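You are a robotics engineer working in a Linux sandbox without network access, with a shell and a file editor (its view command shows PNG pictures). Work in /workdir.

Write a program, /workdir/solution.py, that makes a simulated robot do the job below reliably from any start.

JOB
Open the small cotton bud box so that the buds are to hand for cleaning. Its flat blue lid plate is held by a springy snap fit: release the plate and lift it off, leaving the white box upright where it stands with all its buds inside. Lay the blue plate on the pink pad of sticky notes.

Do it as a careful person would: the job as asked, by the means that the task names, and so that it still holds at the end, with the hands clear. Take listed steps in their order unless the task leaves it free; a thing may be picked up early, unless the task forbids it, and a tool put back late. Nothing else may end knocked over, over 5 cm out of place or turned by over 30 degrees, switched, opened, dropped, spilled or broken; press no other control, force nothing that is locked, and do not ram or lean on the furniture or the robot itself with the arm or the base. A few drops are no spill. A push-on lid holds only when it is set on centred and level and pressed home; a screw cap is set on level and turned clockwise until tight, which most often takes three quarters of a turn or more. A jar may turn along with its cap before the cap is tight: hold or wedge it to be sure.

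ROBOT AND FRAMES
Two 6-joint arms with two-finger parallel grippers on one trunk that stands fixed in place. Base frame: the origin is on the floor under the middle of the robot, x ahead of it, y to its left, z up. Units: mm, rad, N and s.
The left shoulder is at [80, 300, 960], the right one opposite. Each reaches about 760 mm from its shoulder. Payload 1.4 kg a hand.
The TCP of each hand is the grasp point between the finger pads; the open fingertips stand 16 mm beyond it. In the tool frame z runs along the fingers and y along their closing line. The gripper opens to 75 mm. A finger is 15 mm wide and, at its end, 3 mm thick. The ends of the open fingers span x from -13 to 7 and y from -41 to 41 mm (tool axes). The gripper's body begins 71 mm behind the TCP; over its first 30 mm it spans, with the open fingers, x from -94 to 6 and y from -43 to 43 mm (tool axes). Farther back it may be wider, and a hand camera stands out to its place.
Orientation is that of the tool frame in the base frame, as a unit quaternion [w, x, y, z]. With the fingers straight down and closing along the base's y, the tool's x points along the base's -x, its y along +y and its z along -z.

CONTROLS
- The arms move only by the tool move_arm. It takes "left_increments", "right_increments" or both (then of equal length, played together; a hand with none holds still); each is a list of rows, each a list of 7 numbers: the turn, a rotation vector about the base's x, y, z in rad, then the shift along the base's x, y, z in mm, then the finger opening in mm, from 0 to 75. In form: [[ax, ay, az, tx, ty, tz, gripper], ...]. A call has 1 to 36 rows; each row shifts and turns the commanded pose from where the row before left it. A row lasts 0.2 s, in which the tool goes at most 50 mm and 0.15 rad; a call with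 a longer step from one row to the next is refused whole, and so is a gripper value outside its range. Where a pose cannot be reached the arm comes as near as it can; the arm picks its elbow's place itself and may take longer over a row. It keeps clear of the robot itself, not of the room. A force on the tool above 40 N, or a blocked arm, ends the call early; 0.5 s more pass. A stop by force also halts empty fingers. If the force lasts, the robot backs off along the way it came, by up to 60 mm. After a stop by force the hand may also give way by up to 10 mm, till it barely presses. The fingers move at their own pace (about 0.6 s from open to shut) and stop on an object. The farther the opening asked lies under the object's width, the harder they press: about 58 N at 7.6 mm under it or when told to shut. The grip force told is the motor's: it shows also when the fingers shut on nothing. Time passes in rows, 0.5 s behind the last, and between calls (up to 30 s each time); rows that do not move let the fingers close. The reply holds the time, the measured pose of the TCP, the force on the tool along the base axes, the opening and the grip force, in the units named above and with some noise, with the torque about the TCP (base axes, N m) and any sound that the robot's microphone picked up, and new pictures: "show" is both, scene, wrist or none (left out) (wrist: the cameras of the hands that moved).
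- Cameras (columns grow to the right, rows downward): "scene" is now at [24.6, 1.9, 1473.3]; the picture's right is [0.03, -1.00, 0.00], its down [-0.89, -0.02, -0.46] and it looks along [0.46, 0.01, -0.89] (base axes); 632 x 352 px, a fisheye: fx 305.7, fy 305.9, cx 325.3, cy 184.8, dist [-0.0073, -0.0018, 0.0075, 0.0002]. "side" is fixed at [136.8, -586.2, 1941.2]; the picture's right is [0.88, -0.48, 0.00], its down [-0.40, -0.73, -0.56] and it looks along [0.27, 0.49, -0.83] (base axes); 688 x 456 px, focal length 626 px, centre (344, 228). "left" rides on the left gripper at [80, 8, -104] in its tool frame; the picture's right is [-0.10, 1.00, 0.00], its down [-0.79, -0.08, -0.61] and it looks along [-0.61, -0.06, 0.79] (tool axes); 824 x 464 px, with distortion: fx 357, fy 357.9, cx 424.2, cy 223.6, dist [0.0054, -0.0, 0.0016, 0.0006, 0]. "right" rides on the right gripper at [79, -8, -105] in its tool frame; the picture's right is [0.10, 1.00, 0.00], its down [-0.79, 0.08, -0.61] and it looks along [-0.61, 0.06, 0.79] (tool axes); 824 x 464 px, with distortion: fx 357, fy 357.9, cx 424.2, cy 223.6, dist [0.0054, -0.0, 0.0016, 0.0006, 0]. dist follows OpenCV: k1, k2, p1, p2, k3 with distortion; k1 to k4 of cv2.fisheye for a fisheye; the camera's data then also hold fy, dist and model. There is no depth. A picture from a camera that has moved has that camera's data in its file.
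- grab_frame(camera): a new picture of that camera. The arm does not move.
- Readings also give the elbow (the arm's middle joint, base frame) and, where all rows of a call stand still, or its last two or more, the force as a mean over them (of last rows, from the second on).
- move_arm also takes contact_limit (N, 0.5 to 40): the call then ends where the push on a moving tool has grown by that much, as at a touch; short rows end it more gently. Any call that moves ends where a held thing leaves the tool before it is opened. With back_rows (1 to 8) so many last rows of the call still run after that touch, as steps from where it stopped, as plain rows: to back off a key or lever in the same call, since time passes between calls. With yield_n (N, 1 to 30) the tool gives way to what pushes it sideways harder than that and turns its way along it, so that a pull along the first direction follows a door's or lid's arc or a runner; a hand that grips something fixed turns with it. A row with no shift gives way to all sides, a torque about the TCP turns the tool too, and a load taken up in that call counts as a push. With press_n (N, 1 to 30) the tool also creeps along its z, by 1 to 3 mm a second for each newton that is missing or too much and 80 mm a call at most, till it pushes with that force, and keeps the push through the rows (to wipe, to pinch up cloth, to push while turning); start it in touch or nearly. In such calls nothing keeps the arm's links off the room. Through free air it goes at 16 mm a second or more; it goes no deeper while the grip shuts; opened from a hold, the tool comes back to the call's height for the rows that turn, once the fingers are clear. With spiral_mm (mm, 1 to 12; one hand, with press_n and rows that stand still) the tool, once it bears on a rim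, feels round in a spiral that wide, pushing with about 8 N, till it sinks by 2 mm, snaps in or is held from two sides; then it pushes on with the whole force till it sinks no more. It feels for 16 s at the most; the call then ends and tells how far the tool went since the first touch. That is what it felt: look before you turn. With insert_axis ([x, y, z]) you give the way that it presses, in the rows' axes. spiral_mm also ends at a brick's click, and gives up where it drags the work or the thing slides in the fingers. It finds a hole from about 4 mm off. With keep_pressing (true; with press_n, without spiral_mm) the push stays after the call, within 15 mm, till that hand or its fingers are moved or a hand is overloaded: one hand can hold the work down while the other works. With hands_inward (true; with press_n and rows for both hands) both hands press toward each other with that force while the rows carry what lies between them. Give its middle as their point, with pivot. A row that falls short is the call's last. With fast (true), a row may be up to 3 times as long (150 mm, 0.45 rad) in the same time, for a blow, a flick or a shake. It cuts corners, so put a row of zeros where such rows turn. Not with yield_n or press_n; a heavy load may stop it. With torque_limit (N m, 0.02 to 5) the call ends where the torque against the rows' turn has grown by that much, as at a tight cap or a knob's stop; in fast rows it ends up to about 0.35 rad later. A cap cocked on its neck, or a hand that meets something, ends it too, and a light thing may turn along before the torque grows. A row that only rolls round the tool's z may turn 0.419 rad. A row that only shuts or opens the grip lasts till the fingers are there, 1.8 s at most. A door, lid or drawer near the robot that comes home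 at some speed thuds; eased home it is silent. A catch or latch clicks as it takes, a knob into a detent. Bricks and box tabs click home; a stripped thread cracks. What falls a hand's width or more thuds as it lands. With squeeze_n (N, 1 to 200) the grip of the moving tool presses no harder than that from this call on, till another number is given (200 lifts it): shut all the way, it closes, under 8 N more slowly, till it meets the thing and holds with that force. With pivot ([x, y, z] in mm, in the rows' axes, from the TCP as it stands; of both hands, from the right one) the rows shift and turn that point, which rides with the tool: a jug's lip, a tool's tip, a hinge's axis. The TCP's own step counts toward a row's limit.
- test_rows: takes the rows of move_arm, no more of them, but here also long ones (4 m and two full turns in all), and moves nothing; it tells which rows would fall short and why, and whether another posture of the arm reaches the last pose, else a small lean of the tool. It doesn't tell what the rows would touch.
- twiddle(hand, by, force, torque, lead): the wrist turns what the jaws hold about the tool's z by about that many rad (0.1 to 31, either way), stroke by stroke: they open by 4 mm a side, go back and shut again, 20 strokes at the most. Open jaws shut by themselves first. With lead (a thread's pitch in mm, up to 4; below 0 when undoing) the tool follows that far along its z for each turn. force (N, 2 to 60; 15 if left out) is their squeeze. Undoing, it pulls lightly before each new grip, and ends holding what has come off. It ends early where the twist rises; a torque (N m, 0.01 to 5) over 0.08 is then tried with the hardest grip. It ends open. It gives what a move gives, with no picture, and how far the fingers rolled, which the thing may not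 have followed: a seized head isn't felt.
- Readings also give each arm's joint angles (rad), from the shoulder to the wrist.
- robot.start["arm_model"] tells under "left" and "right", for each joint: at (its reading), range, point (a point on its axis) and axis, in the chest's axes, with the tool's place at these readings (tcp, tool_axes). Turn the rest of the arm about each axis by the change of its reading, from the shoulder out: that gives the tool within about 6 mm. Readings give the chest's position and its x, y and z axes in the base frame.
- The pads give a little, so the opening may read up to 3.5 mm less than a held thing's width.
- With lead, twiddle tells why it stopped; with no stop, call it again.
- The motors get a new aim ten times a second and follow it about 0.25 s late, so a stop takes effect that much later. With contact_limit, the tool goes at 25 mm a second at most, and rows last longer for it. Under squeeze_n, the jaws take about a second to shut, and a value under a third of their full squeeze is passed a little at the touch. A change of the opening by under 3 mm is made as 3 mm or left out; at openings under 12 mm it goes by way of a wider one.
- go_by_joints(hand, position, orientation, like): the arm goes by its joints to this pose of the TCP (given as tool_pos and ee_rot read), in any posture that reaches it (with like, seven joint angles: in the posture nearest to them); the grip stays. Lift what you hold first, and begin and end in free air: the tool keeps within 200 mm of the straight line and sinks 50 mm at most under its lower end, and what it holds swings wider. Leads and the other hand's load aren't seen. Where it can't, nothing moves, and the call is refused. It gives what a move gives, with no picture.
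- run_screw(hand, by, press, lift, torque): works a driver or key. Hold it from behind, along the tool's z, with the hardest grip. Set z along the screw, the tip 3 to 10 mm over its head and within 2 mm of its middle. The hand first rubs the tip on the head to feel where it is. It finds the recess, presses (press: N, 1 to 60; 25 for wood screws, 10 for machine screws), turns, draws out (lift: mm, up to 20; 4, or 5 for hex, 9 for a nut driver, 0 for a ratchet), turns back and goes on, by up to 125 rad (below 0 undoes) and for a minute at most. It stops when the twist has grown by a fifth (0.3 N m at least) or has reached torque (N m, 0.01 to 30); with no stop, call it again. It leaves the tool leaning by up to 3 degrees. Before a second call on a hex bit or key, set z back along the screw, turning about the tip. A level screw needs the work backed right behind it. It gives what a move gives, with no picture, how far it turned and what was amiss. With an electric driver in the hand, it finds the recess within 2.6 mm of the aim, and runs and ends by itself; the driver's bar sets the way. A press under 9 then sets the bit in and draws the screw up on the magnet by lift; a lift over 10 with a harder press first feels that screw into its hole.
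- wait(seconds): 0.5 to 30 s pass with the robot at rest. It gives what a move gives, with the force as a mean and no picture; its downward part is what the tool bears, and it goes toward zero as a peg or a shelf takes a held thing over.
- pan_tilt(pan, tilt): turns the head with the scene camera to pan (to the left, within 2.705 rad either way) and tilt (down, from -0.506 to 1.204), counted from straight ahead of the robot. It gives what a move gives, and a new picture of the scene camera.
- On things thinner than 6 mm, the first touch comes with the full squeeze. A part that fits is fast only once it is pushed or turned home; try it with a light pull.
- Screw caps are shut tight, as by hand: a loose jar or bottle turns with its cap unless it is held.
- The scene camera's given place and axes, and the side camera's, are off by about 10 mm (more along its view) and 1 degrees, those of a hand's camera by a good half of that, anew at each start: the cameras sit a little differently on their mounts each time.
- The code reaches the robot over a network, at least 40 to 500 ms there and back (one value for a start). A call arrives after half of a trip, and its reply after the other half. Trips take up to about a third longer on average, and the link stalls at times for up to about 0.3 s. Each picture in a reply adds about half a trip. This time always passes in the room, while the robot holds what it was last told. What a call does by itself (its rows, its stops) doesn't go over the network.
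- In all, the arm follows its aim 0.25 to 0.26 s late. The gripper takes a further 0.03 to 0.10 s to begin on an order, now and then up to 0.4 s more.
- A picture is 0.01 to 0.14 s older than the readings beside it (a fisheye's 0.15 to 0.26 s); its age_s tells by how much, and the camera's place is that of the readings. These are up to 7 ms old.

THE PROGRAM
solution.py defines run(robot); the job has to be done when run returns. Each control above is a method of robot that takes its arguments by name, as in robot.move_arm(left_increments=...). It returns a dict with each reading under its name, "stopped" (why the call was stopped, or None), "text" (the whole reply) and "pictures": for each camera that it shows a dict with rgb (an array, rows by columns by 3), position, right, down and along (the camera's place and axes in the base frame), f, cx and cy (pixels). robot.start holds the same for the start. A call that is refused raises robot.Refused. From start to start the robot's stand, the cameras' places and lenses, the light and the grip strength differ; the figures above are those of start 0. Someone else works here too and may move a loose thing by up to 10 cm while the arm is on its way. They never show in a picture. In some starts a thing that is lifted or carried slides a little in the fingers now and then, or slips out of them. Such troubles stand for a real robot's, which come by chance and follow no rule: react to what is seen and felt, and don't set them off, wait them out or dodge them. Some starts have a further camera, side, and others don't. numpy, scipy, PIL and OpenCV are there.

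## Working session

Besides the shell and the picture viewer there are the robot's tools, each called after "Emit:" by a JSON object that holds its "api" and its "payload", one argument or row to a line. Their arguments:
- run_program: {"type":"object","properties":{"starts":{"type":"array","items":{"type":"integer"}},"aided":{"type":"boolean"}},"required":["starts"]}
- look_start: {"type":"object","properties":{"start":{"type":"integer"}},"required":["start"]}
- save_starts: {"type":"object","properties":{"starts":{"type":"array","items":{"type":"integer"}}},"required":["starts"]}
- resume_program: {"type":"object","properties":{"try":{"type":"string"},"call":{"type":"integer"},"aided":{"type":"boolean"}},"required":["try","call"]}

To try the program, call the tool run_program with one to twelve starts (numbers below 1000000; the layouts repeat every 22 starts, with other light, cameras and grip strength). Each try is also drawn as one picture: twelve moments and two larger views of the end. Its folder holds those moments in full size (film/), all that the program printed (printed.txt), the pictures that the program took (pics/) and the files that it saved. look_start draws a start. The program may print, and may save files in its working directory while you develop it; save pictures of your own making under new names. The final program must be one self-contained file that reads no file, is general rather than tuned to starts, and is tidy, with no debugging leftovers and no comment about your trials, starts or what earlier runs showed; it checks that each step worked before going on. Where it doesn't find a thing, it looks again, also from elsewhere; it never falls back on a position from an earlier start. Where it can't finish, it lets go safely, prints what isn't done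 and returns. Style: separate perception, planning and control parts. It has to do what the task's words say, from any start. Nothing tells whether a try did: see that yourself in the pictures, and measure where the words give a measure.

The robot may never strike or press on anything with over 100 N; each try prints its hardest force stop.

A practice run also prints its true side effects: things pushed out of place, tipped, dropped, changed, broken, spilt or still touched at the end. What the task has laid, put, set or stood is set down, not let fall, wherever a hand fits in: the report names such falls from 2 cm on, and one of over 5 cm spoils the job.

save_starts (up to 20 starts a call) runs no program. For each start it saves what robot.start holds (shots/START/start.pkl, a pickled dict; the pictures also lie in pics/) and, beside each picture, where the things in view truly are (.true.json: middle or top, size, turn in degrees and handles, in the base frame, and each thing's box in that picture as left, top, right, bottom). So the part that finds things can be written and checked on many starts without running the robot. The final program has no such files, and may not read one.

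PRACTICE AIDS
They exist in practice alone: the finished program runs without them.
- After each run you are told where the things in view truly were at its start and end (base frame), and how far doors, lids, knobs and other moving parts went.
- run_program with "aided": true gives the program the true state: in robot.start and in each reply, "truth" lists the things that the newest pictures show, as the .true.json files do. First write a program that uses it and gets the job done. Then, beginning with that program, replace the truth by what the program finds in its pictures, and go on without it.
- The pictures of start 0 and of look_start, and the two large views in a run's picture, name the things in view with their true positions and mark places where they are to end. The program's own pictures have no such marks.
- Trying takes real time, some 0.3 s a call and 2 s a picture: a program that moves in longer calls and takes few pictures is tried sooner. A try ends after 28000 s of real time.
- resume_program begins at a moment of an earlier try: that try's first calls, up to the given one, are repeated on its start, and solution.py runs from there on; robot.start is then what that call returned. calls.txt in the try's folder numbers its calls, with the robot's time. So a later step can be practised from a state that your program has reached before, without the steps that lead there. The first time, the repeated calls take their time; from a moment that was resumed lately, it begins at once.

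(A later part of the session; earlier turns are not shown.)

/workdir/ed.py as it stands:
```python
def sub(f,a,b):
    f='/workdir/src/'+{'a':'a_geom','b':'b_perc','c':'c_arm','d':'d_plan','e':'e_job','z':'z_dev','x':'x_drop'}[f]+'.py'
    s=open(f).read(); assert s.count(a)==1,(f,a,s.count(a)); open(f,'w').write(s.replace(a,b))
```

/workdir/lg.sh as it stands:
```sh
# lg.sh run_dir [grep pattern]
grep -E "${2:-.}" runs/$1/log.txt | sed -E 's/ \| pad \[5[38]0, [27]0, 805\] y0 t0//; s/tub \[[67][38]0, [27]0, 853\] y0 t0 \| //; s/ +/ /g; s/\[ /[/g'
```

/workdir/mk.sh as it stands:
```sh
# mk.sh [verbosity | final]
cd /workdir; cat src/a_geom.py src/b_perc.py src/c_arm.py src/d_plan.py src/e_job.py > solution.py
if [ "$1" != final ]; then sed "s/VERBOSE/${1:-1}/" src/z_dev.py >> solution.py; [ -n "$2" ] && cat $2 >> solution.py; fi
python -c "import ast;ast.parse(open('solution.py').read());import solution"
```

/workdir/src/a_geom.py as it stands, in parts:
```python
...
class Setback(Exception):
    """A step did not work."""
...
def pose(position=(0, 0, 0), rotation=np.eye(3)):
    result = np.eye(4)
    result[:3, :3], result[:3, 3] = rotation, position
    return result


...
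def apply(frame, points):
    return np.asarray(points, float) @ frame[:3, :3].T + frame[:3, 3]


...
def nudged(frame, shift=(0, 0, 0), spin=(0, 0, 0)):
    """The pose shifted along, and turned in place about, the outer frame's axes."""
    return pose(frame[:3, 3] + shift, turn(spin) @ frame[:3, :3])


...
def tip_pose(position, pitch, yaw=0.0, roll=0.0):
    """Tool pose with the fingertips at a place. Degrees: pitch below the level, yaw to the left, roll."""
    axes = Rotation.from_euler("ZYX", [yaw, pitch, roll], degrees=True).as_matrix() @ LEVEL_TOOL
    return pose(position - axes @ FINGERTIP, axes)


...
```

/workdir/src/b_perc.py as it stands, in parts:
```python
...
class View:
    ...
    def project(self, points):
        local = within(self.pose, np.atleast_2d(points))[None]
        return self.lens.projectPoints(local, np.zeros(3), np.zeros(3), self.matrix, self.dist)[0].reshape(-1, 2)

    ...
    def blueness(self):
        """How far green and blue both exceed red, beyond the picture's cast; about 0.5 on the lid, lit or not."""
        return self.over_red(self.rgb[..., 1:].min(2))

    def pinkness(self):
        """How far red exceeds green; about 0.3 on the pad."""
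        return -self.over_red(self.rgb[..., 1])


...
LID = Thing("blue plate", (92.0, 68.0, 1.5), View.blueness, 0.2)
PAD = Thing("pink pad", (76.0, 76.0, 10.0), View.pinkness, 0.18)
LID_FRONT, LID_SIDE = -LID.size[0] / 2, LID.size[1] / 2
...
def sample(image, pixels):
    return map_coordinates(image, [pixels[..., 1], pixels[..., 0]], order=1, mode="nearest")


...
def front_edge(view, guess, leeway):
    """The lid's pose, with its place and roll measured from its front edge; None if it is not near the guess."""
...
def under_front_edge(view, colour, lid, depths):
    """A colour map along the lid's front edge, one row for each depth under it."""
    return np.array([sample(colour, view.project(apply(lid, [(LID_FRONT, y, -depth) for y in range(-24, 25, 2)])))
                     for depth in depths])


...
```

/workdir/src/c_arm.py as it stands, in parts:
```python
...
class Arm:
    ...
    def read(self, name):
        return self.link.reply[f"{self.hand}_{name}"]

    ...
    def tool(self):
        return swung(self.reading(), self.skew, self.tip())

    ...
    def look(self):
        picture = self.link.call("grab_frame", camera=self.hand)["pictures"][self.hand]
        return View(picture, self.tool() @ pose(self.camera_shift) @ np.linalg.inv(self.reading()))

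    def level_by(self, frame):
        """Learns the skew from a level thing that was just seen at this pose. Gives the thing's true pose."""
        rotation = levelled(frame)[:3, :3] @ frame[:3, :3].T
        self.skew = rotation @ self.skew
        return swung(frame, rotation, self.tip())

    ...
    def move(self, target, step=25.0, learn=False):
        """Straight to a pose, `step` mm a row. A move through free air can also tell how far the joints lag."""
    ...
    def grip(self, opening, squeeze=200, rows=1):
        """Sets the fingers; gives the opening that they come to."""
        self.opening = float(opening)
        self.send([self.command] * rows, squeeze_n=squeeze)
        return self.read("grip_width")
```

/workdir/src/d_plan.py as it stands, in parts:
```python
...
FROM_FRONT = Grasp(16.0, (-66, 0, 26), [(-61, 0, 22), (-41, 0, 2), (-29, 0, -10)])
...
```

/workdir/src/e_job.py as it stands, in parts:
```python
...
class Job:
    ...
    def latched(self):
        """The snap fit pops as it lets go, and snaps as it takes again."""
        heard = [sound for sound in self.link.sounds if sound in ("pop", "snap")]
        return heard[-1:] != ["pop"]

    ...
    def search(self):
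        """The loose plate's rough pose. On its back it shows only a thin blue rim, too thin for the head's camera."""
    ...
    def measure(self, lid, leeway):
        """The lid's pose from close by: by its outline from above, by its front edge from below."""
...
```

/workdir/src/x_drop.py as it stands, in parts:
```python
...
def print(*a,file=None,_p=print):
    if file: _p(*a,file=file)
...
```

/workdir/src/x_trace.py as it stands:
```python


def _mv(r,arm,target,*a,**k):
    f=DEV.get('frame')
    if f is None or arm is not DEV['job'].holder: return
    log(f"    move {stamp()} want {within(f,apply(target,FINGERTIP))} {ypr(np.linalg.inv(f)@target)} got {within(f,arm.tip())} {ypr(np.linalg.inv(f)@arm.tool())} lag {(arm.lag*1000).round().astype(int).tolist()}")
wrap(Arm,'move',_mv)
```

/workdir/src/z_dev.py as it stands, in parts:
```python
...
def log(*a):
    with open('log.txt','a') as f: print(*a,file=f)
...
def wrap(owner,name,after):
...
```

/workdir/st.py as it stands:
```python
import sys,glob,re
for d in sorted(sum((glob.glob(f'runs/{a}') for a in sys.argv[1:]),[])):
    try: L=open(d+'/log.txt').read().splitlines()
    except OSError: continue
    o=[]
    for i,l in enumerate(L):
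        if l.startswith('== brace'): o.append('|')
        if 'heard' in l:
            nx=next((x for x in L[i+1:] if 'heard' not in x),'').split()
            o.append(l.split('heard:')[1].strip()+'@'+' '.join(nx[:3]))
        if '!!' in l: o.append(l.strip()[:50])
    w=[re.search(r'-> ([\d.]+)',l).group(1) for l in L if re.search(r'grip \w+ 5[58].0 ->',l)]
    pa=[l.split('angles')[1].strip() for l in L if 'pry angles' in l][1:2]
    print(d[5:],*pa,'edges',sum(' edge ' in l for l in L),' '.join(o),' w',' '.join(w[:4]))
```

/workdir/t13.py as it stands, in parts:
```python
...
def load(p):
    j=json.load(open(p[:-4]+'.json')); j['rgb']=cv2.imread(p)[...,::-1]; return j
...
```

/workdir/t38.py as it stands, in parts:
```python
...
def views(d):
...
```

```bash
cd /workdir && python - <<'EOF'
import glob,re,numpy as np
t=[]
for f in glob.glob('runs/04[3-9]*/log.txt')+glob.glob('runs/05*/log.txt'):
    L=open(f).read().splitlines()
    for a,b in zip(L,L[1:]):
        if 'locate' in a and '->' in b and 'skew' in b:
            r=np.array(re.findall(r'\[(.*?)\]',a)[1].split(),float); s=np.array(re.findall(r'\[(.*?)\]',b)[1].split(),float)
            t.append((round(np.hypot(*r[:2]),1),round(np.hypot(*s[:2]),1),f[5:16],a.split()[2]))
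print(len(t),sorted(t)[-8:]); print(sorted(t,key=lambda x:x[1])[-6:])
from ed import sub
sub('b','''def under_front_edge(view, colour, lid, depths):
    """A colour map along the lid's front edge, one row for each depth under it."""
    return np.array([sample(colour, view.project(apply(lid, [(LID_FRONT, y, -depth) for y in range(-24, 25, 2)])))
                     for depth in depths])


def underside_shows(view, lid):
    """Whether the blue underside of the brim is seen from below, rather than the box's white wall."""
    return np.median(under_front_edge(view, view.blueness(), lid, [2.5])) > 0.4 * LID.level


def pad_shows(view, lid):
    """Whether the pad is seen right under the front edge of a lid at this pose."""
    pink = under_front_edge(view, view.pinkness(), lid, range(2, 22)) > PAD.level
    return np.sum(pink.mean(1) > 0.8) >= 3
''','''def along_lines(view, image, frame, line, offsets):
    """A picture's values along a line of points (in a thing's frame), one row for each offset of the line."""
    return np.array([sample(image, view.project(apply(frame, np.add(line, offset)))) for offset in offsets])


def hangs_free(view, lid):
    """Whether both long edges of the lid stand out, seen from below. A box under it would hide them."""
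    red, contrasts = np.log(view.rgb[..., 0] + 12), []
    for side in (-1, 1):
        edge = [(x, side * LID_SIDE, -LID.size[2]) for x in range(-20, -5)]
        across = np.median(along_lines(view, red, lid, edge, [(0, y, 0) for y in np.arange(-4, 4.1, 0.5)]), axis=1)
        contrasts.append(np.abs(across[4:] - across[:-4]).max())
    return min(contrasts) > 0.33


def pad_shows(view, lid):
    """Whether the pad is seen right under the front edge of a lid at this pose."""
    edge = [(LID_FRONT, y, 0) for y in range(-24, 25, 2)]
    pink = along_lines(view, view.pinkness(), lid, edge, [(0, 0, -depth) for depth in range(2, 22)]) > PAD.level
    return np.sum(pink.mean(1) > 0.8) >= 3
''')
sub('a','''def distance(first, second):''','''def slant(frame):
    """Degrees by which a thing is out of level."""
    return np.degrees(np.arccos(min(frame[2, 2], 1.0)))


def distance(first, second):''')
sub('d','''PRY_LEVER = 0.036  # m, from the box's middle to where the brim is lifted
''','''PRY_LEVER = 0.036  # m, from the box's middle to where the brim is lifted
MOST_PROP_SLANT = 7.0  # round a steeper plate, the fingertip on the low side would pinch the box's wall as well
''')
sub('d','''LEAST_BOX_LEVEL = 65.0 ''','''MOST_SKEW = 13.0  # a level thing that seems to slant by more has been seen wrongly
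LEAST_BOX_LEVEL = 65.0 ''')
sub('e','''                if found is not None:
                    return arm.level_by(found) if level else found
''','''                if found is not None and not level:
                    return found
                if found is not None and slant(found) < MOST_SKEW:
                    return arm.level_by(found)
''')
sub('e','''    def release(self, lid):
''','''    def lower_prop(self, lid):
        """Lets the propped plate down until it slants only a little. Gives its pose."""
        self.holder.move(lid @ tip_pose(FROM_FRONT.lookout, FROM_FRONT.pitch), 10, learn=True)
        for _ in range(5):
            lid = self.measure(lid, 25)
            if slant(lid) < MOST_PROP_SLANT:
                return lid
            self.prier.grip(max(self.prier.opening - np.clip(slant(lid) - 5, 3.2, 5), 0))
        raise Setback("the plate stays too steep to be taken")

    def release(self, lid):
''')
sub('e','''        holder.move(nudged(holder.tool(), lid[:3, :3] @ (-20, 0, 4)), 4)
        if self.latched():''','''        holder.move(nudged(holder.tool(), lid[:3, :3] @ (-20, 0, 4)), 4)
        lid = self.lower_prop(lid)
        if self.latched():''')
sub('e','''        holder.move(nudged(gripped, (0, 0, 16)), 3)
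        view = holder.look()
        lifted = front_edge(view, holder.tool() @ np.linalg.inv(gripped) @ lid, 15)
        if lifted is not None and not underside_shows(view, lifted):
            holder.move(gripped, 3)
            self.link.sounds.clear()
            raise Setback("the box came along with the plate")
''','''        holder.move(nudged(gripped, (0, 0, 24)), 3)
        view, lifted = holder.look(), holder.tool() @ np.linalg.inv(gripped) @ lid
        seen = front_edge(view, lifted, 15)
        if not hangs_free(view, lifted if seen is None else seen):
            holder.move(gripped, 3)
            if abs(lid[2, 1]) < np.sin(np.radians(2)):  # it sits flush, so it is latched whatever was heard
                self.link.sounds.clear()
            raise Setback("the plate has not come free of the box")
''')
sub('e','lid[2, 2] < np.cos(np.radians(6)) or','slant(lid) > 6 or')
sub('z','''wrap(None,'underside_shows',lambda r,view,lid: log('  underside',r,'%.2f'%np.median(under_front_edge(view,view.blueness(),lid,[2.5]))))''',
'''def _free(r,view,lid):
    red=np.log(view.rgb[...,0]+12); c=[]
    for s in (-1,1):
        a=np.median(along_lines(view,red,lid,[(x,s*34,-1.5) for x in range(-20,-5)],[(0,y,0) for y in np.arange(-4,4.1,.5)]),axis=1); c.append('%.2f'%np.abs(a[4:]-a[:-4]).max())
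    log('  underside',r,*c)
wrap(None,'hangs_free',_free)''')
sub('z',"ease pry release","ease pry lower_prop release")
EOF
sh mk.sh 1 src/x_trace.py
cat > lift.sh <<'EOF'
for d in runs/$1; do echo -n "${d#runs/} "; awk '/== pry/{p=1} p&&/grip right/{printf "o%s ", $5} p&&/ edge /{e=$0; match($0,/roll [-0-9.]+/); printf "%s ", substr($0,RSTART+5,RLENGTH-5)} /== release/{printf "| "} /underside/{match(e,/tip \[[^]]*\]/); printf "%s %s %s %s ;; ", substr(e,RSTART,RLENGTH), $2,$3,$4; p=0}' $d/log.txt | sed -E 's/ +/ /g'; echo; done
EOF
```

```text
303 [(np.float64(4.9), np.float64(5.0), '053_start46', 'plate'), (np.float64(5.0), np.float64(5.1), '047_start24', 'plate'), (np.float64(5.1), np.float64(5.1), '046_start24', 'plate'), (np.float64(5.1), np.float64(5.1), '048_start24', 'plate'), (np.float64(5.5), np.float64(5.5), '053_start47', 'plate'), (np.float64(5.9), np.float64(6.0), '046_start25', 'plate'), (np.float64(7.3), np.float64(7.4), '045_start18', 'plate'), (np.float64(25.9), np.float64(25.4), '053_start56', 'pad')]
[(np.float64(5.9), np.float64(6.0), '046_start25', 'plate'), (np.float64(0.5), np.float64(6.0), '053_start47', 'plate'), (np.float64(0.8), np.float64(6.7), '046_start25', 'plate'), (np.float64(7.3), np.float64(7.4), '045_start18', 'plate'), (np.float64(0.8), np.float64(8.0), '045_start18', 'plate'), (np.float64(25.9), np.float64(25.4), '053_start56', 'pad')]
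```

Emit:
{"api": "run_program", "payload": {
  "starts": [46,56,15,53,55,57,47,52]
}}

```text
start 46: the program ran to its end; ended at 139 s after 90 calls; force stops 0; side effects: none; picture: runs/054_start46/film.png
truly, at the start (base frame, mm): cotton bud box middle [680.0, 20.0, 921.0], turned 0.0 degrees; black USB plug middle [543.0, 193.0, 804.0], turned -59.0 degrees; black USB lead middle [568.0, 361.0, 802.0]; inspection lamp switch middle [530.0, 540.0, 822.0], turned to 0.0 degrees (shut 0.0, open 14.0); second white USB plug middle [644.0, 439.0, 804.0], turned -23.0 degrees; white USB lead middle [524.0, 555.0, 809.0]; sticky notes middle [530.0, 20.0, 805.0], turned 0.0 degrees; inspection lamp middle [600.0, 573.0, 955.0], turned 20.0 degrees; second black USB plug middle [786.0, 284.0, 804.0], turned -42.0 degrees; toner tub lid middle [680.0, 20.0, 907.0], turned 0.0 degrees; cotton bud box lid middle [680.0, 20.0, 932.0], turned 0.0 degrees; beige toner tub middle [680.0, 20.0, 853.0], turned 0.0 degrees; dark grey laptop middle [564.0, 230.0, 521.0], turned -90.0 degrees; black laptop lid middle [568.0, 192.0, 510.0], turned to -0.0 degrees (shut 0.0, open 135.0); black laptop middle [568.0, 192.0, 497.0], turned -91.0 degrees; white USB plug middle [556.0, 713.0, 804.0], turned 66.0 degrees
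truly, at the end (base frame, mm): cotton bud box middle [681.0, 23.0, 921.0], turned 1.0 degrees; black USB plug middle [543.0, 193.0, 804.0], turned -59.0 degrees; toner tub lid middle [680.0, 20.0, 907.0], turned 0.0 degrees; black USB lead middle [568.0, 361.0, 802.0]; beige toner tub middle [680.0, 20.0, 853.0], turned 0.0 degrees; cotton bud box lid middle [531.0, 22.0, 812.0], turned 0.0 degrees; sticky notes middle [533.0, 20.0, 805.0], turned -2.0 degrees; second white USB plug middle [644.0, 439.0, 804.0], turned -23.0 degrees; second black USB plug middle [786.0, 284.0, 804.0], turned -42.0 degrees; pen pot middle [860.0, 200.0, 849.0], turned 0.0 degrees; inspection lamp middle [600.0, 573.0, 955.0], turned 20.0 degrees; white USB lead middle [524.0, 555.0, 809.0]
truly, parts that move: inspection lamp switch turns from 0 (shut) to 14 (open) degrees: 0 at the start, 0 to 0 on the way, 0 at the end; black laptop lid turns from 0 (shut) to 135 (open) degrees: -0 at the start, -0 to -0 on the way, -0 at the end
Done: the box is open and its plate lies on the pad.

start 56: the program ran to its end; ended at 148 s after 91 calls; force stops 0; side effects: none; picture: runs/054_start56/film.png
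truly, at the start (base frame, mm): cotton bud box middle [730.0, 20.0, 921.0], turned 0.0 degrees; black USB plug middle [593.0, 193.0, 804.0], turned -59.0 degrees; black USB lead middle [618.0, 361.0, 802.0]; inspection lamp switch middle [580.0, 540.0, 822.0], turned to 0.0 degrees (shut 0.0, open 14.0); white USB lead middle [574.0, 555.0, 809.0]; second white USB plug middle [694.0, 439.0, 804.0], turned -23.0 degrees; sticky notes middle [580.0, 20.0, 805.0], turned 0.0 degrees; inspection lamp middle [650.0, 573.0, 955.0], turned 20.0 degrees; dark grey laptop lid middle [715.0, 229.0, 627.0], turned to 92.0 degrees (shut 0.0, open 135.0); dark grey laptop middle [614.0, 230.0, 521.0], turned -90.0 degrees; toner tub lid middle [730.0, 20.0, 907.0], turned 0.0 degrees; cotton bud box lid middle [730.0, 20.0, 932.0], turned 0.0 degrees; beige toner tub middle [730.0, 20.0, 853.0], turned 0.0 degrees; second black USB plug middle [836.0, 284.0, 804.0], turned -42.0 degrees; black laptop lid middle [618.0, 192.0, 510.0], turned to -0.0 degrees (shut 0.0, open 135.0)
truly, at the end (base frame, mm): cotton bud box middle [731.0, 22.0, 921.0], turned 0.0 degrees; black USB plug middle [593.0, 193.0, 804.0], turned -59.0 degrees; black USB lead middle [618.0, 361.0, 802.0]; toner tub lid middle [729.0, 19.0, 907.0], turned 0.0 degrees; cotton bud box lid middle [585.0, 19.0, 812.0], turned 0.0 degrees; sticky notes middle [581.0, 20.0, 805.0], turned -1.0 degrees; beige toner tub middle [729.0, 19.0, 853.0], turned 0.0 degrees; second white USB plug middle [694.0, 439.0, 804.0], turned -23.0 degrees; inspection lamp middle [650.0, 573.0, 955.0], turned 20.0 degrees; second black USB plug middle [836.0, 284.0, 804.0], turned -42.0 degrees; white USB lead middle [574.0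, 555.0, 809.0]; pen pot middle [910.0, 200.0, 849.0], turned 0.0 degrees
truly, parts that move: inspection lamp switch turns from 0 (shut) to 14 (open) degrees: 0 at the start, 0 to 0 on the way, 0 at the end; dark grey laptop lid turns from 0 (shut) to 135 (open) degrees: 92 at the start, 92 to 92 on the way, 92 at the end; black laptop lid turns from 0 (shut) to 135 (open) degrees: -0 at the start, -0 to -0 on the way, -0 at the end
Done: the box is open and its plate lies on the pad.

start 15: the program ran to its end; ended at 131 s after 89 calls; force stops 0; side effects: none; picture: runs/054_start15/film.png
truly, at the start (base frame, mm): cotton bud box middle [680.0, 20.0, 921.0], turned 0.0 degrees; black USB plug middle [543.0, 193.0, 804.0], turned -59.0 degrees; black USB lead middle [568.0, 361.0, 802.0]; inspection lamp switch middle [530.0, 540.0, 822.0], turned to 0.0 degrees (shut 0.0, open 14.0); second white USB plug middle [644.0, 439.0, 804.0], turned -23.0 degrees; white USB lead middle [524.0, 555.0, 809.0]; sticky notes middle [530.0, 20.0, 805.0], turned 0.0 degrees; inspection lamp middle [600.0, 573.0, 955.0], turned 20.0 degrees; second black USB plug middle [786.0, 284.0, 804.0], turned -42.0 degrees; toner tub lid middle [680.0, 20.0, 907.0], turned 0.0 degrees; beige toner tub middle [680.0, 20.0, 853.0], turned 0.0 degrees; cotton bud box lid middle [680.0, 20.0, 932.0], turned 0.0 degrees; dark grey laptop middle [564.0, 230.0, 521.0], turned -90.0 degrees; black laptop lid middle [568.0, 192.0, 510.0], turned to -0.0 degrees (shut 0.0, open 135.0); black laptop middle [568.0, 192.0, 497.0], turned -91.0 degrees
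truly, at the end (base frame, mm): cotton bud box middle [680.0, 22.0, 921.0], turned -1.0 degrees; black USB plug middle [543.0, 193.0, 804.0], turned -59.0 degrees; toner tub lid middle [679.0, 20.0, 907.0], turned 0.0 degrees; black USB lead middle [568.0, 361.0, 802.0]; cotton bud box lid middle [531.0, 22.0, 812.0], turned -1.0 degrees; beige toner tub middle [679.0, 20.0, 853.0], turned 0.0 degrees; sticky notes middle [533.0, 20.0, 805.0], turned -3.0 degrees; second white USB plug middle [644.0, 439.0, 804.0], turned -23.0 degrees; second black USB plug middle [786.0, 284.0, 804.0], turned -42.0 degrees; inspection lamp middle [600.0, 573.0, 955.0], turned 20.0 degrees; pen pot middle [860.0, 200.0, 849.0], turned 0.0 degrees; white USB lead middle [524.0, 555.0, 809.0]
truly, parts that move: inspection lamp switch turns from 0 (shut) to 14 (open) degrees: 0 at the start, 0 to 0 on the way, 0 at the end; black laptop lid turns from 0 (shut) to 135 (open) degrees: -0 at the start, -0 to -0 on the way, -0 at the end
Done: the box is open and its plate lies on the pad.

start 53: the program ran to its end; ended at 128 s after 95 calls; force stops 0; side effects: none; picture: runs/054_start53/film.png
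truly, at the start (base frame, mm): cotton bud box middle [680.0, 70.0, 921.0], turned 0.0 degrees; black USB plug middle [543.0, 243.0, 804.0], turned -59.0 degrees; black USB lead middle [568.0, 411.0, 802.0]; sticky notes middle [530.0, 70.0, 805.0], turned 0.0 degrees; second white USB plug middle [644.0, 489.0, 804.0], turned -23.0 degrees; white USB lead middle [524.0, 605.0, 809.0]; toner tub lid middle [680.0, 70.0, 907.0], turned 0.0 degrees; inspection lamp middle [600.0, 623.0, 955.0], turned 20.0 degrees; cotton bud box lid middle [680.0, 70.0, 932.0], turned 0.0 degrees; beige toner tub middle [680.0, 70.0, 853.0], turned 0.0 degrees; second black USB plug middle [786.0, 334.0, 804.0], turned -42.0 degrees; dark grey laptop middle [564.0, 280.0, 521.0], turned -90.0 degrees; black laptop lid middle [568.0, 242.0, 510.0], turned to -0.0 degrees (shut 0.0, open 135.0); black laptop middle [568.0, 242.0, 497.0], turned -91.0 degrees
truly, at the end (base frame, mm): cotton bud box middle [681.0, 73.0, 921.0], turned 3.0 degrees; cotton bud middle [682.0, 96.0, 916.0], turned 4.0 degrees; toner tub lid middle [680.0, 70.0, 907.0], turned 0.0 degrees; black USB plug middle [543.0, 243.0, 804.0], turned -59.0 degrees; cotton bud box lid middle [533.0, 70.0, 812.0], turned 0.0 degrees; beige toner tub middle [680.0, 70.0, 853.0], turned 0.0 degrees; sticky notes middle [535.0, 71.0, 805.0], turned -3.0 degrees; black USB lead middle [568.0, 411.0, 802.0]; second black USB plug middle [786.0, 334.0, 804.0], turned -42.0 degrees; pen pot middle [860.0, 250.0, 849.0], turned 0.0 degrees; second white USB plug middle [644.0, 489.0, 804.0], turned -23.0 degrees; inspection lamp middle [600.0, 623.0, 955.0], turned 20.0 degrees
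truly, parts that move: black laptop lid turns from 0 (shut) to 135 (open) degrees: -0 at the start, -0 to -0 on the way, -0 at the end
Done: the box is open and its plate lies on the pad.

start 55: the program ran to its end; ended at 110 s after 94 calls; force stops 0; side effects: none; picture: runs/054_start55/film.png
truly, at the start (base frame, mm): cotton bud box middle [680.0, 20.0, 921.0], turned 0.0 degrees; black USB plug middle [543.0, 193.0, 804.0], turned -59.0 degrees; black USB lead middle [568.0, 361.0, 802.0]; inspection lamp switch middle [530.0, 540.0, 822.0], turned to 0.0 degrees (shut 0.0, open 14.0); white USB lead middle [524.0, 555.0, 809.0]; sticky notes middle [530.0, 20.0, 805.0], turned 0.0 degrees; inspection lamp middle [600.0, 573.0, 955.0], turned 20.0 degrees; second black USB plug middle [786.0, 284.0, 804.0], turned -42.0 degrees; toner tub lid middle [680.0, 20.0, 907.0], turned 0.0 degrees; cotton bud box lid middle [680.0, 20.0, 932.0], turned 0.0 degrees; beige toner tub middle [680.0, 20.0, 853.0], turned 0.0 degrees; dark grey laptop middle [564.0, 230.0, 521.0], turned -90.0 degrees; black laptop lid middle [568.0, 192.0, 510.0], turned to -0.0 degrees (shut 0.0, open 135.0); black laptop middle [568.0, 192.0, 497.0], turned -91.0 degrees
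truly, at the end (base frame, mm): cotton bud box middle [688.0, 30.0, 921.0], turned 0.0 degrees; black USB plug middle [543.0, 193.0, 804.0], turned -59.0 degrees; toner tub lid middle [680.0, 20.0, 907.0], turned 0.0 degrees; black USB lead middle [568.0, 361.0, 802.0]; beige toner tub middle [680.0, 20.0, 853.0], turned 0.0 degrees; sticky notes middle [530.0, 20.0, 805.0], turned 0.0 degrees; second white USB plug middle [644.0, 439.0, 804.0], turned -23.0 degrees; second black USB plug middle [786.0, 284.0, 804.0], turned -42.0 degrees; inspection lamp middle [600.0, 573.0, 955.0], turned 20.0 degrees; pen pot middle [860.0, 200.0, 849.0], turned 0.0 degrees; cotton bud box lid middle [850.0, -134.0, 802.0], turned 169.0 degrees; white USB lead middle [524.0, 555.0, 809.0]
truly, parts that move: inspection lamp switch turns from 0 (shut) to 14 (open) degrees: 0 at the start, 0 to 0 on the way, 0 at the end; black laptop lid turns from 0 (shut) to 135 (open) degrees: -0 at the start, -0 to -0 on the way, -0 at the end
Setback: the left arm was stopped (stopped in row 1 (left hand): the held thing left the tool; the commanded pose is now the measured one).
Setback: the plate lies out of reach.
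Setback: the plate lies out of reach.
Setback: the plate lies out of reach.
Setback: the plate lies out of reach.
Setback: the plate lies out of reach.
Not done: the plate is off, but not on the pad.

start 57: the program ran to its end; ended at 153 s after 94 calls; force stops 0; side effects: none; picture: runs/054_start57/film.png
truly, at the start (base frame, mm): cotton bud box middle [680.0, 20.0, 921.0], turned 0.0 degrees; black USB plug middle [543.0, 193.0, 804.0], turned -59.0 degrees; black USB lead middle [568.0, 361.0, 802.0]; inspection lamp switch middle [530.0, 540.0, 822.0], turned to 0.0 degrees (shut 0.0, open 14.0); second white USB plug middle [644.0, 439.0, 804.0], turned -23.0 degrees; white USB lead middle [524.0, 555.0, 809.0]; sticky notes middle [530.0, 20.0, 805.0], turned 0.0 degrees; inspection lamp middle [600.0, 573.0, 955.0], turned 20.0 degrees; second black USB plug middle [786.0, 284.0, 804.0], turned -42.0 degrees; toner tub lid middle [680.0, 20.0, 907.0], turned 0.0 degrees; beige toner tub middle [680.0, 20.0, 853.0], turned 0.0 degrees; cotton bud box lid middle [680.0, 20.0, 932.0], turned 0.0 degrees; dark grey laptop middle [564.0, 230.0, 521.0], turned -90.0 degrees; black laptop lid middle [568.0, 192.0, 510.0], turned to -0.0 degrees (shut 0.0, open 135.0); black laptop middle [568.0, 192.0, 497.0], turned -91.0 degrees
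truly, at the end (base frame, mm): cotton bud box middle [681.0, 22.0, 921.0], turned 0.0 degrees; black USB plug middle [543.0, 193.0, 804.0], turned -59.0 degrees; toner tub lid middle [680.0, 20.0, 907.0], turned 0.0 degrees; black USB lead middle [568.0, 361.0, 802.0]; cotton bud box lid middle [529.0, 21.0, 812.0], turned 1.0 degrees; beige toner tub middle [680.0, 20.0, 853.0], turned 0.0 degrees; sticky notes middle [533.0, 22.0, 805.0], turned -3.0 degrees; second white USB plug middle [644.0, 439.0, 804.0], turned -23.0 degrees; second black USB plug middle [786.0, 284.0, 804.0], turned -42.0 degrees; inspection lamp middle [600.0, 573.0, 955.0], turned 20.0 degrees; pen pot middle [860.0, 200.0, 849.0], turned 0.0 degrees; white USB lead middle [524.0, 555.0, 809.0]
truly, parts that move: inspection lamp switch turns from 0 (shut) to 14 (open) degrees: 0 at the start, 0 to 0 on the way, 0 at the end; black laptop lid turns from 0 (shut) to 135 (open) degrees: -0 at the start, -0 to -0 on the way, -0 at the end
Done: the box is open and its plate lies on the pad.

start 47: the program ran to its end; ended at 132 s after 86 calls; force stops 0; side effects: none; picture: runs/054_start47/film.png
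truly, at the start (base frame, mm): cotton bud box middle [680.0, 70.0, 921.0], turned 0.0 degrees; black USB plug middle [543.0, 243.0, 804.0], turned -59.0 degrees; black USB lead middle [568.0, 411.0, 802.0]; sticky notes middle [530.0, 70.0, 805.0], turned 0.0 degrees; second white USB plug middle [644.0, 489.0, 804.0], turned -23.0 degrees; white USB lead middle [524.0, 605.0, 809.0]; toner tub lid middle [680.0, 70.0, 907.0], turned 0.0 degrees; cotton bud box lid middle [680.0, 70.0, 932.0], turned 0.0 degrees; beige toner tub middle [680.0, 70.0, 853.0], turned 0.0 degrees; inspection lamp middle [600.0, 623.0, 955.0], turned 20.0 degrees; second black USB plug middle [786.0, 334.0, 804.0], turned -42.0 degrees; dark grey laptop middle [564.0, 280.0, 521.0], turned -90.0 degrees; black laptop lid middle [568.0, 242.0, 510.0], turned to -0.0 degrees (shut 0.0, open 135.0); black laptop middle [568.0, 242.0, 497.0], turned -91.0 degrees
truly, at the end (base frame, mm): cotton bud box middle [682.0, 77.0, 921.0], turned 1.0 degrees; toner tub lid middle [680.0, 70.0, 907.0], turned 0.0 degrees; black USB plug middle [543.0, 243.0, 804.0], turned -59.0 degrees; beige toner tub middle [680.0, 70.0, 853.0], turned 0.0 degrees; cotton bud box lid middle [534.0, 72.0, 812.0], turned 1.0 degrees; sticky notes middle [530.0, 70.0, 805.0], turned 0.0 degrees; black USB lead middle [568.0, 411.0, 802.0]; second black USB plug middle [786.0, 334.0, 804.0], turned -42.0 degrees; pen pot middle [860.0, 250.0, 849.0], turned 0.0 degrees; second white USB plug middle [644.0, 489.0, 804.0], turned -23.0 degrees; inspection lamp middle [600.0, 623.0, 955.0], turned 20.0 degrees
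truly, parts that move: black laptop lid turns from 0 (shut) to 135 (open) degrees: -0 at the start, -0 to -0 on the way, -0 at the end
Done: the box is open and its plate lies on the pad.

start 52: the program ran to its end; ended at 132 s after 91 calls; force stops 0; side effects: none; picture: runs/054_start52/film.png
truly, at the start (base frame, mm): cotton bud box middle [680.0, 20.0, 921.0], turned 0.0 degrees; black USB plug middle [543.0, 193.0, 804.0], turned -59.0 degrees; black USB lead middle [568.0, 361.0, 802.0]; inspection lamp switch middle [530.0, 540.0, 822.0], turned to 0.0 degrees (shut 0.0, open 14.0); second white USB plug middle [644.0, 439.0, 804.0], turned -23.0 degrees; white USB lead middle [524.0, 555.0, 809.0]; sticky notes middle [530.0, 20.0, 805.0], turned 0.0 degrees; inspection lamp middle [600.0, 573.0, 955.0], turned 20.0 degrees; second black USB plug middle [786.0, 284.0, 804.0], turned -42.0 degrees; toner tub lid middle [680.0, 20.0, 907.0], turned 0.0 degrees; beige toner tub middle [680.0, 20.0, 853.0], turned 0.0 degrees; cotton bud box lid middle [680.0, 20.0, 932.0], turned 0.0 degrees; dark grey laptop middle [564.0, 230.0, 521.0], turned -90.0 degrees; black laptop lid middle [568.0, 192.0, 510.0], turned to -0.0 degrees (shut 0.0, open 135.0); black laptop middle [568.0, 192.0, 497.0], turned -91.0 degrees
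truly, at the end (base frame, mm): cotton bud box middle [681.0, 21.0, 921.0], turned 4.0 degrees; black USB plug middle [543.0, 193.0, 804.0], turned -59.0 degrees; toner tub lid middle [680.0, 20.0, 907.0], turned 0.0 degrees; black USB lead middle [568.0, 361.0, 802.0]; cotton bud box lid middle [537.0, 19.0, 812.0], turned 0.0 degrees; beige toner tub middle [680.0, 20.0, 853.0], turned 0.0 degrees; sticky notes middle [530.0, 20.0, 805.0], turned 0.0 degrees; second white USB plug middle [644.0, 439.0, 804.0], turned -23.0 degrees; second black USB plug middle [786.0, 284.0, 804.0], turned -42.0 degrees; inspection lamp middle [600.0, 573.0, 955.0], turned 20.0 degrees; pen pot middle [860.0, 200.0, 849.0], turned 0.0 degrees; white USB lead middle [524.0, 555.0, 809.0]
truly, parts that move: inspection lamp switch turns from 0 (shut) to 14 (open) degrees: 0 at the start, 0 to 0 on the way, 0 at the end; black laptop lid turns from 0 (shut) to 135 (open) degrees: -0 at the start, -0 to -0 on the way, -0 at the end
Done: the box is open and its plate lies on the pad.
```

```bash
cd /workdir && sh lift.sh '054*'; python st.py '054*'; sh lg.sh 054_start55 | sed -E 's/ lag .*//' | awk '/== pry/{p=1} p' | sed -n 1,40p | cut -c1-170; tail -n +60 runs/054_start55/calls.txt | head -20 | tr '\n' ';'
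```

```text
054_start15 -2.6 | -2.5 -2.7 -2.8 -2.6 -2.7 tip [-28.9 -0.9 -8.2] True 0.75 1.23 ;; 
054_start46 -7.6 o16.8 -5.8 | -5.8 -5.6 -5.4 tip [-25.6 0.1 -7. ] True 1.05 1.16 ;; 
054_start47 -6.3 | -6.3 -6.6 -6.2 tip [-27.6 0.2 -8.5] True 0.85 1.07 ;; 
054_start52 -10.4 o17.8 -6.9 | -6.8 -5.9 -6.2 tip [-31.3 0.5 -7.2] True 0.44 0.91 ;; 
054_start53 -13.6 o18.5 -11.5 o13.5 -7.1 o8.8 -4.7 | -4.9 -4.8 -4.8 -5.2 tip [-30.8 0. -8.5] True 0.76 1.02 ;; 
054_start55 -12.1 o15.0 -9.3 o10.9 -6.5 | -6.4 -6.2 -6.0 -0.3 tip [-30.5 0.1 -3.8] True 0.70 1.09 ;; 
054_start56 -11.2 o17.6 -5.3 | -5.3 -5.0 -5.3 tip [-27.9 0. -9.4] True 1.07 0.99 ;; 
054_start57 -6.3 | -6.0 -6.2 -6.1 -6.2 -7.0 tip [-27.2 0.1 -5.5] True 0.79 0.75 ;; 
054_start15 [ 2. 54. 78.] edges 9 pop@grip left 55.0 |  w 65.5 65.1 67.5 66.8
054_start46 [ 2. 54. 78.] edges 9 | pop@grip right 13  w 65.7 65.0 67.7 67.0
054_start47 [ 2. 54. 78.] edges 8 pop@grip left 55.0 |  w 65.7 65.4 67.6 66.9
054_start52 [ 2. 54. 78.] edges 9 | pop@grip right 17  w 65.6 65.1 67.3 67.1
054_start53 [ 2. 54. 78.] edges 11 | pop@grip right 17  w 65.5 65.2 67.3 67.0
054_start55 [ 2. 54. 78.] edges 10 | pop@grip right 13 !! grip: the left arm was stopped (stopped in row  !! take_from_box: the left arm was stopped (stoppe !! take_from_desk: the plate lies out of reach !! take_from_desk: the plate lies out of reach !! take_from_desk: the plate lies out of reach !! take_from_desk: the plate lies out of reach !! take_from_desk: the plate lies out of reach  w 65.6 65.3 66.6
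054_start56 [ 2. 46. 74.] edges 9 | pop@grip right 17  w 65.6 65.2 67.2 67.2
054_start57 [ 2. 54. 78.] edges 10 | pop@grip right 13  w 65.8 65.1 67.2 66.8
== pry #46 t57 
 grip left 75.0 -> 75.1 g0.0 #47 t58 tip [637.5 17. 919.7] 
 move #48 t60 want [-63.1 0.3 -18.8] [8.8 -0.3 1.2] got [-60.6 4.4 -18.1] [8.7 0.1 1.3]
 move #49 t62 want [-66. 0.2 26. ] [16. -0. -0.] got [-66.4 0.4 26.7] [16.1 -0.3 0.3]
 edge #50 t62 moved [1.3 4.5 6.5] roll -12.1 tip [-67.7 -8. 19.1] [15.9 2.7 11.2]
 grip right 15.0 -> 15.0 g0.1 #51 t63 tip [682.9 -5.4 937.8] 
 edge #52 t63 moved [-0.5 0.5 0.1] roll -9.3 tip [-67. -7.6 19.7] [16. 1.9 8.4]
 grip right 10.680334260080755 -> 10.9 g0.0 #53 t64 tip [682.9 -5.3 937.7] 
 edge #54 t64 moved [0.8 -0.1 -0.7] roll -6.5 tip [-67.9 -6.5 20.8] [16.1 1.1 5.4]
== lower_prop #54 t64 
== release #54 t64 
 move #55 t66 want [-66. 0. 26.] [16. 0. -0.] got [-64.6 0.3 25.9] [15.9 -0.3 -0.1]
 edge #56 t66 moved [0.1 -0. 0.4] roll -6.4 tip [-64.7 0.4 25.5] [15.9 -0.3 -0.1]
 move #57 t67 want [-61. 0. 22.] [16. -0. -0.] got [-60.8 -0.1 23.7] [15.8 0. -0.2]
 move #58 t69 want [-41. 0. 2.] [16. -0. -0.] got [-40. -1.8 4.9] [15.6 -0.2 -0.2]
 edge #59 t69 moved [0.5 -0.1 -0.4] roll -6.2 tip [-40.5 -1.6 5.3] [15.6 -0.3 -0.4]
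 move #60 t71 want [-62. 1.8 19.1] [16. -0. 0.] got [-59.8 6. 17.9] [16.2 0.6 -0. ]
 move #61 t73 want [-42. 1.8 -0.9] [16. -0. 0.] got [-41.7 0.8 0.1] [15.8 0.3 0. ]
 edge #62 t73 moved [-0.3 0.2 -0.7] roll -6.0 tip [-41.4 0.7 0.8] [15.8 0.2 -0.2]
 slide [12.4 -0.6 -10.8] -> [652.9 24.9 938.1]
 grip left 58.0 -> 66.6 g13.7 #64 t78 tip [654. 24.2 940.5] 
 move #65 t80 want [-28.1 -0.8 17. ] [15.4 -0.1 -0. ] got [-28.1 1.4 15.2] [15.4 -0.1 -0. ]
 edge #66 t80 moved [2.4 1.2 -3.1] roll -0.3 tip [-30.5 0.1 -3.8] [15.3 -1.7 -6. ]
 underside True 0.70 1.09
 !! grip: the left arm was stopped (stopped in row 1 (left hand): the held thing left the tool; the commanded pose is now the measured one)
 !! take_from_box: the left arm was stopped (stopped in row 1 (left hand): the held thing left the tool; the commanded pose is now the measured one)
== withdraw #70 t88 
 grip left 75.0 -> 74.8 g0.0 #71 t89 tip [653.7 25.6 962.5] 
 move #72 t91 want [-69.3 0.6 14.8] [15.3 -1.7 -6. ] got [-67.7 3.9 13.7] [15.2 -1.5 -6.1]
 move #73 t92 want [-89.2 1.5 19.2] [15.3 -1.7 -6. ] got [-88.6 3.6 17.7] [15.1 -1.5 -6.2]
 move #74 t95 want [-101.2 203.7 105.8] [15.1 -12.5 0.3] got [-101.9 204.9 107.2] [14.9 -12.3 0.5]
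== withdraw #74 t95 
 spot blue plate [829.1 -118.5 838.3] [0. 0. -12.5]
== withdraw #77 t97 
 !! take_from_desk: the plate lies out of reach
== withdraw #77 t97 
 grip left 75.0 -> 74.8 g0.1 #78 t98 tip [573.4 228.2 1072.8] 
== withdraw #78 t98 
 spot blue plate [826. -118. 841.2] [0. 0. -12.5]
== withdraw #81 t100 
60 71.0 s move_arm;61 73.2 s move_arm;62 73.2 s grab_frame;63 75.5 s move_arm;64 77.5 s move_arm;65 79.9 s move_arm;66 80.0 s grab_frame;67 80.7 s move_arm;68 82.7 s move_arm;69 84.1 s move_arm;70 87.9 s move_arm;71 88.8 s move_arm;72 90.8 s move_arm;73 92.0 s move_arm;74 94.6 s move_arm;75 95.6 s pan_tilt;76 96.8 s wait;77 96.8 s grab_frame;78 97.7 s move_arm;79 98.8 s pan_tilt;
```

View /workdir/runs/054_start55/film.png

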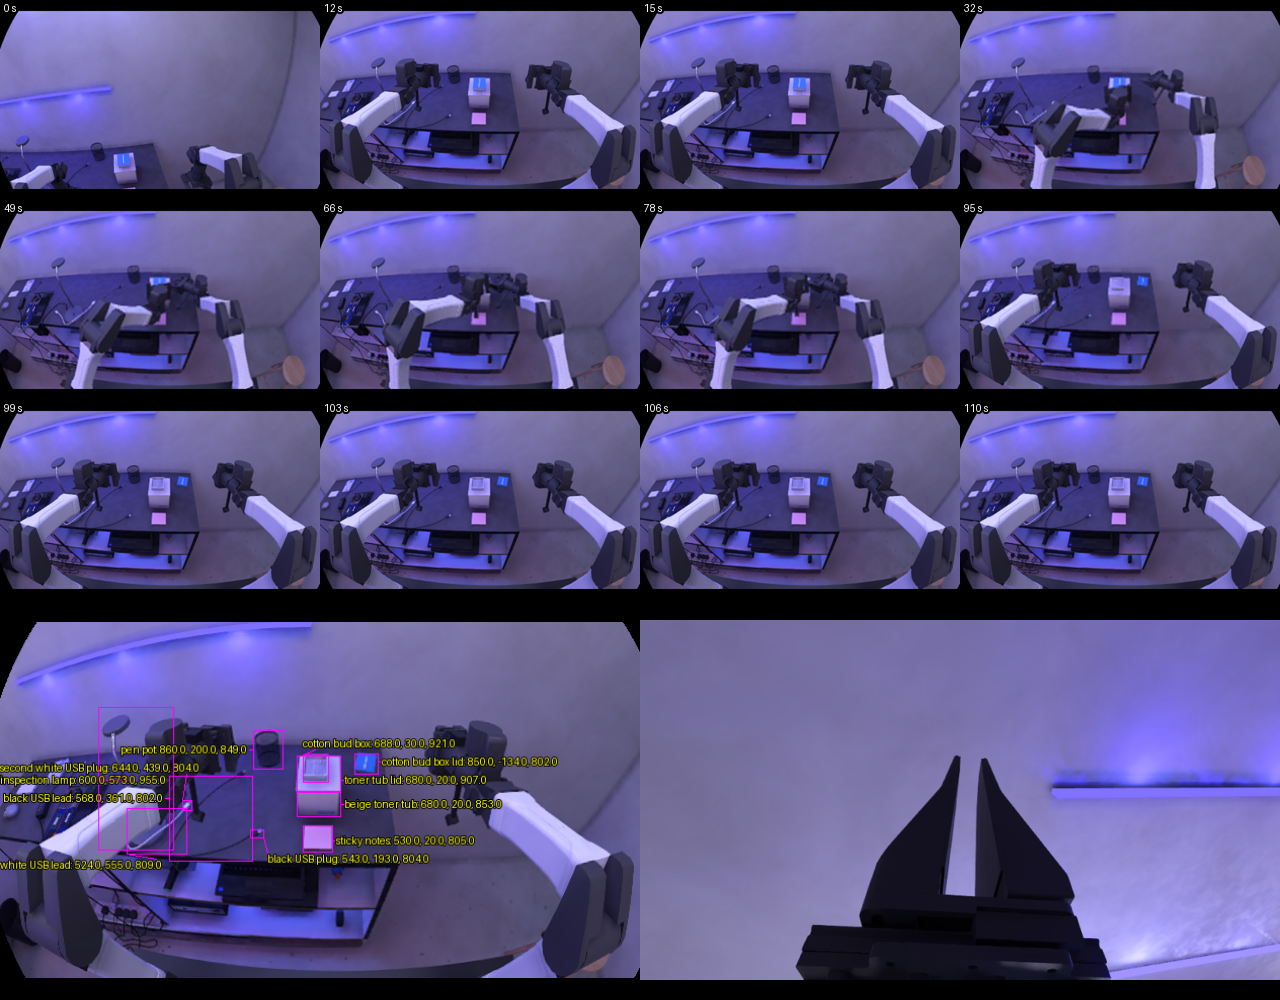

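```bash
cd /workdir && cat > t43.py <<'EOF'
import re,glob,pickle,sys
from PIL import Image
def shots(d,n=3):
    L=open(d+'/log.txt').read().splitlines()
    V=pickle.load(open(d+'/views.pkl','rb'))
    i=next(i for i,l in enumerate(L) if 'underside' in l)
    m=int(re.search(r'#(\d+)',L[i-1]).group(1))
    k=next(v[4] for v in V if v[0]==m)
    ps=sorted(glob.glob(d+'/pics/*_left.png'))
    return ps[k-1],ps[k]
ds=sys.argv[1:]
W,H=620,300
m=Image.new('RGB',(2*W,len(ds)*H))
for r,d in enumerate(ds):
    for c,p in enumerate(shots('runs/'+d)):
        m.paste(Image.open(p).rotate(180).crop((220,190,600,374)).resize((W,H),Image.LANCZOS).point(lambda v:min(255,int(v*1.3))),(c*W,r*H))
m.save('m0.png')
EOF
python -W ignore t43.py 054_start55 053_start54 046_start26 054_start53
```

```text
(no output)
```

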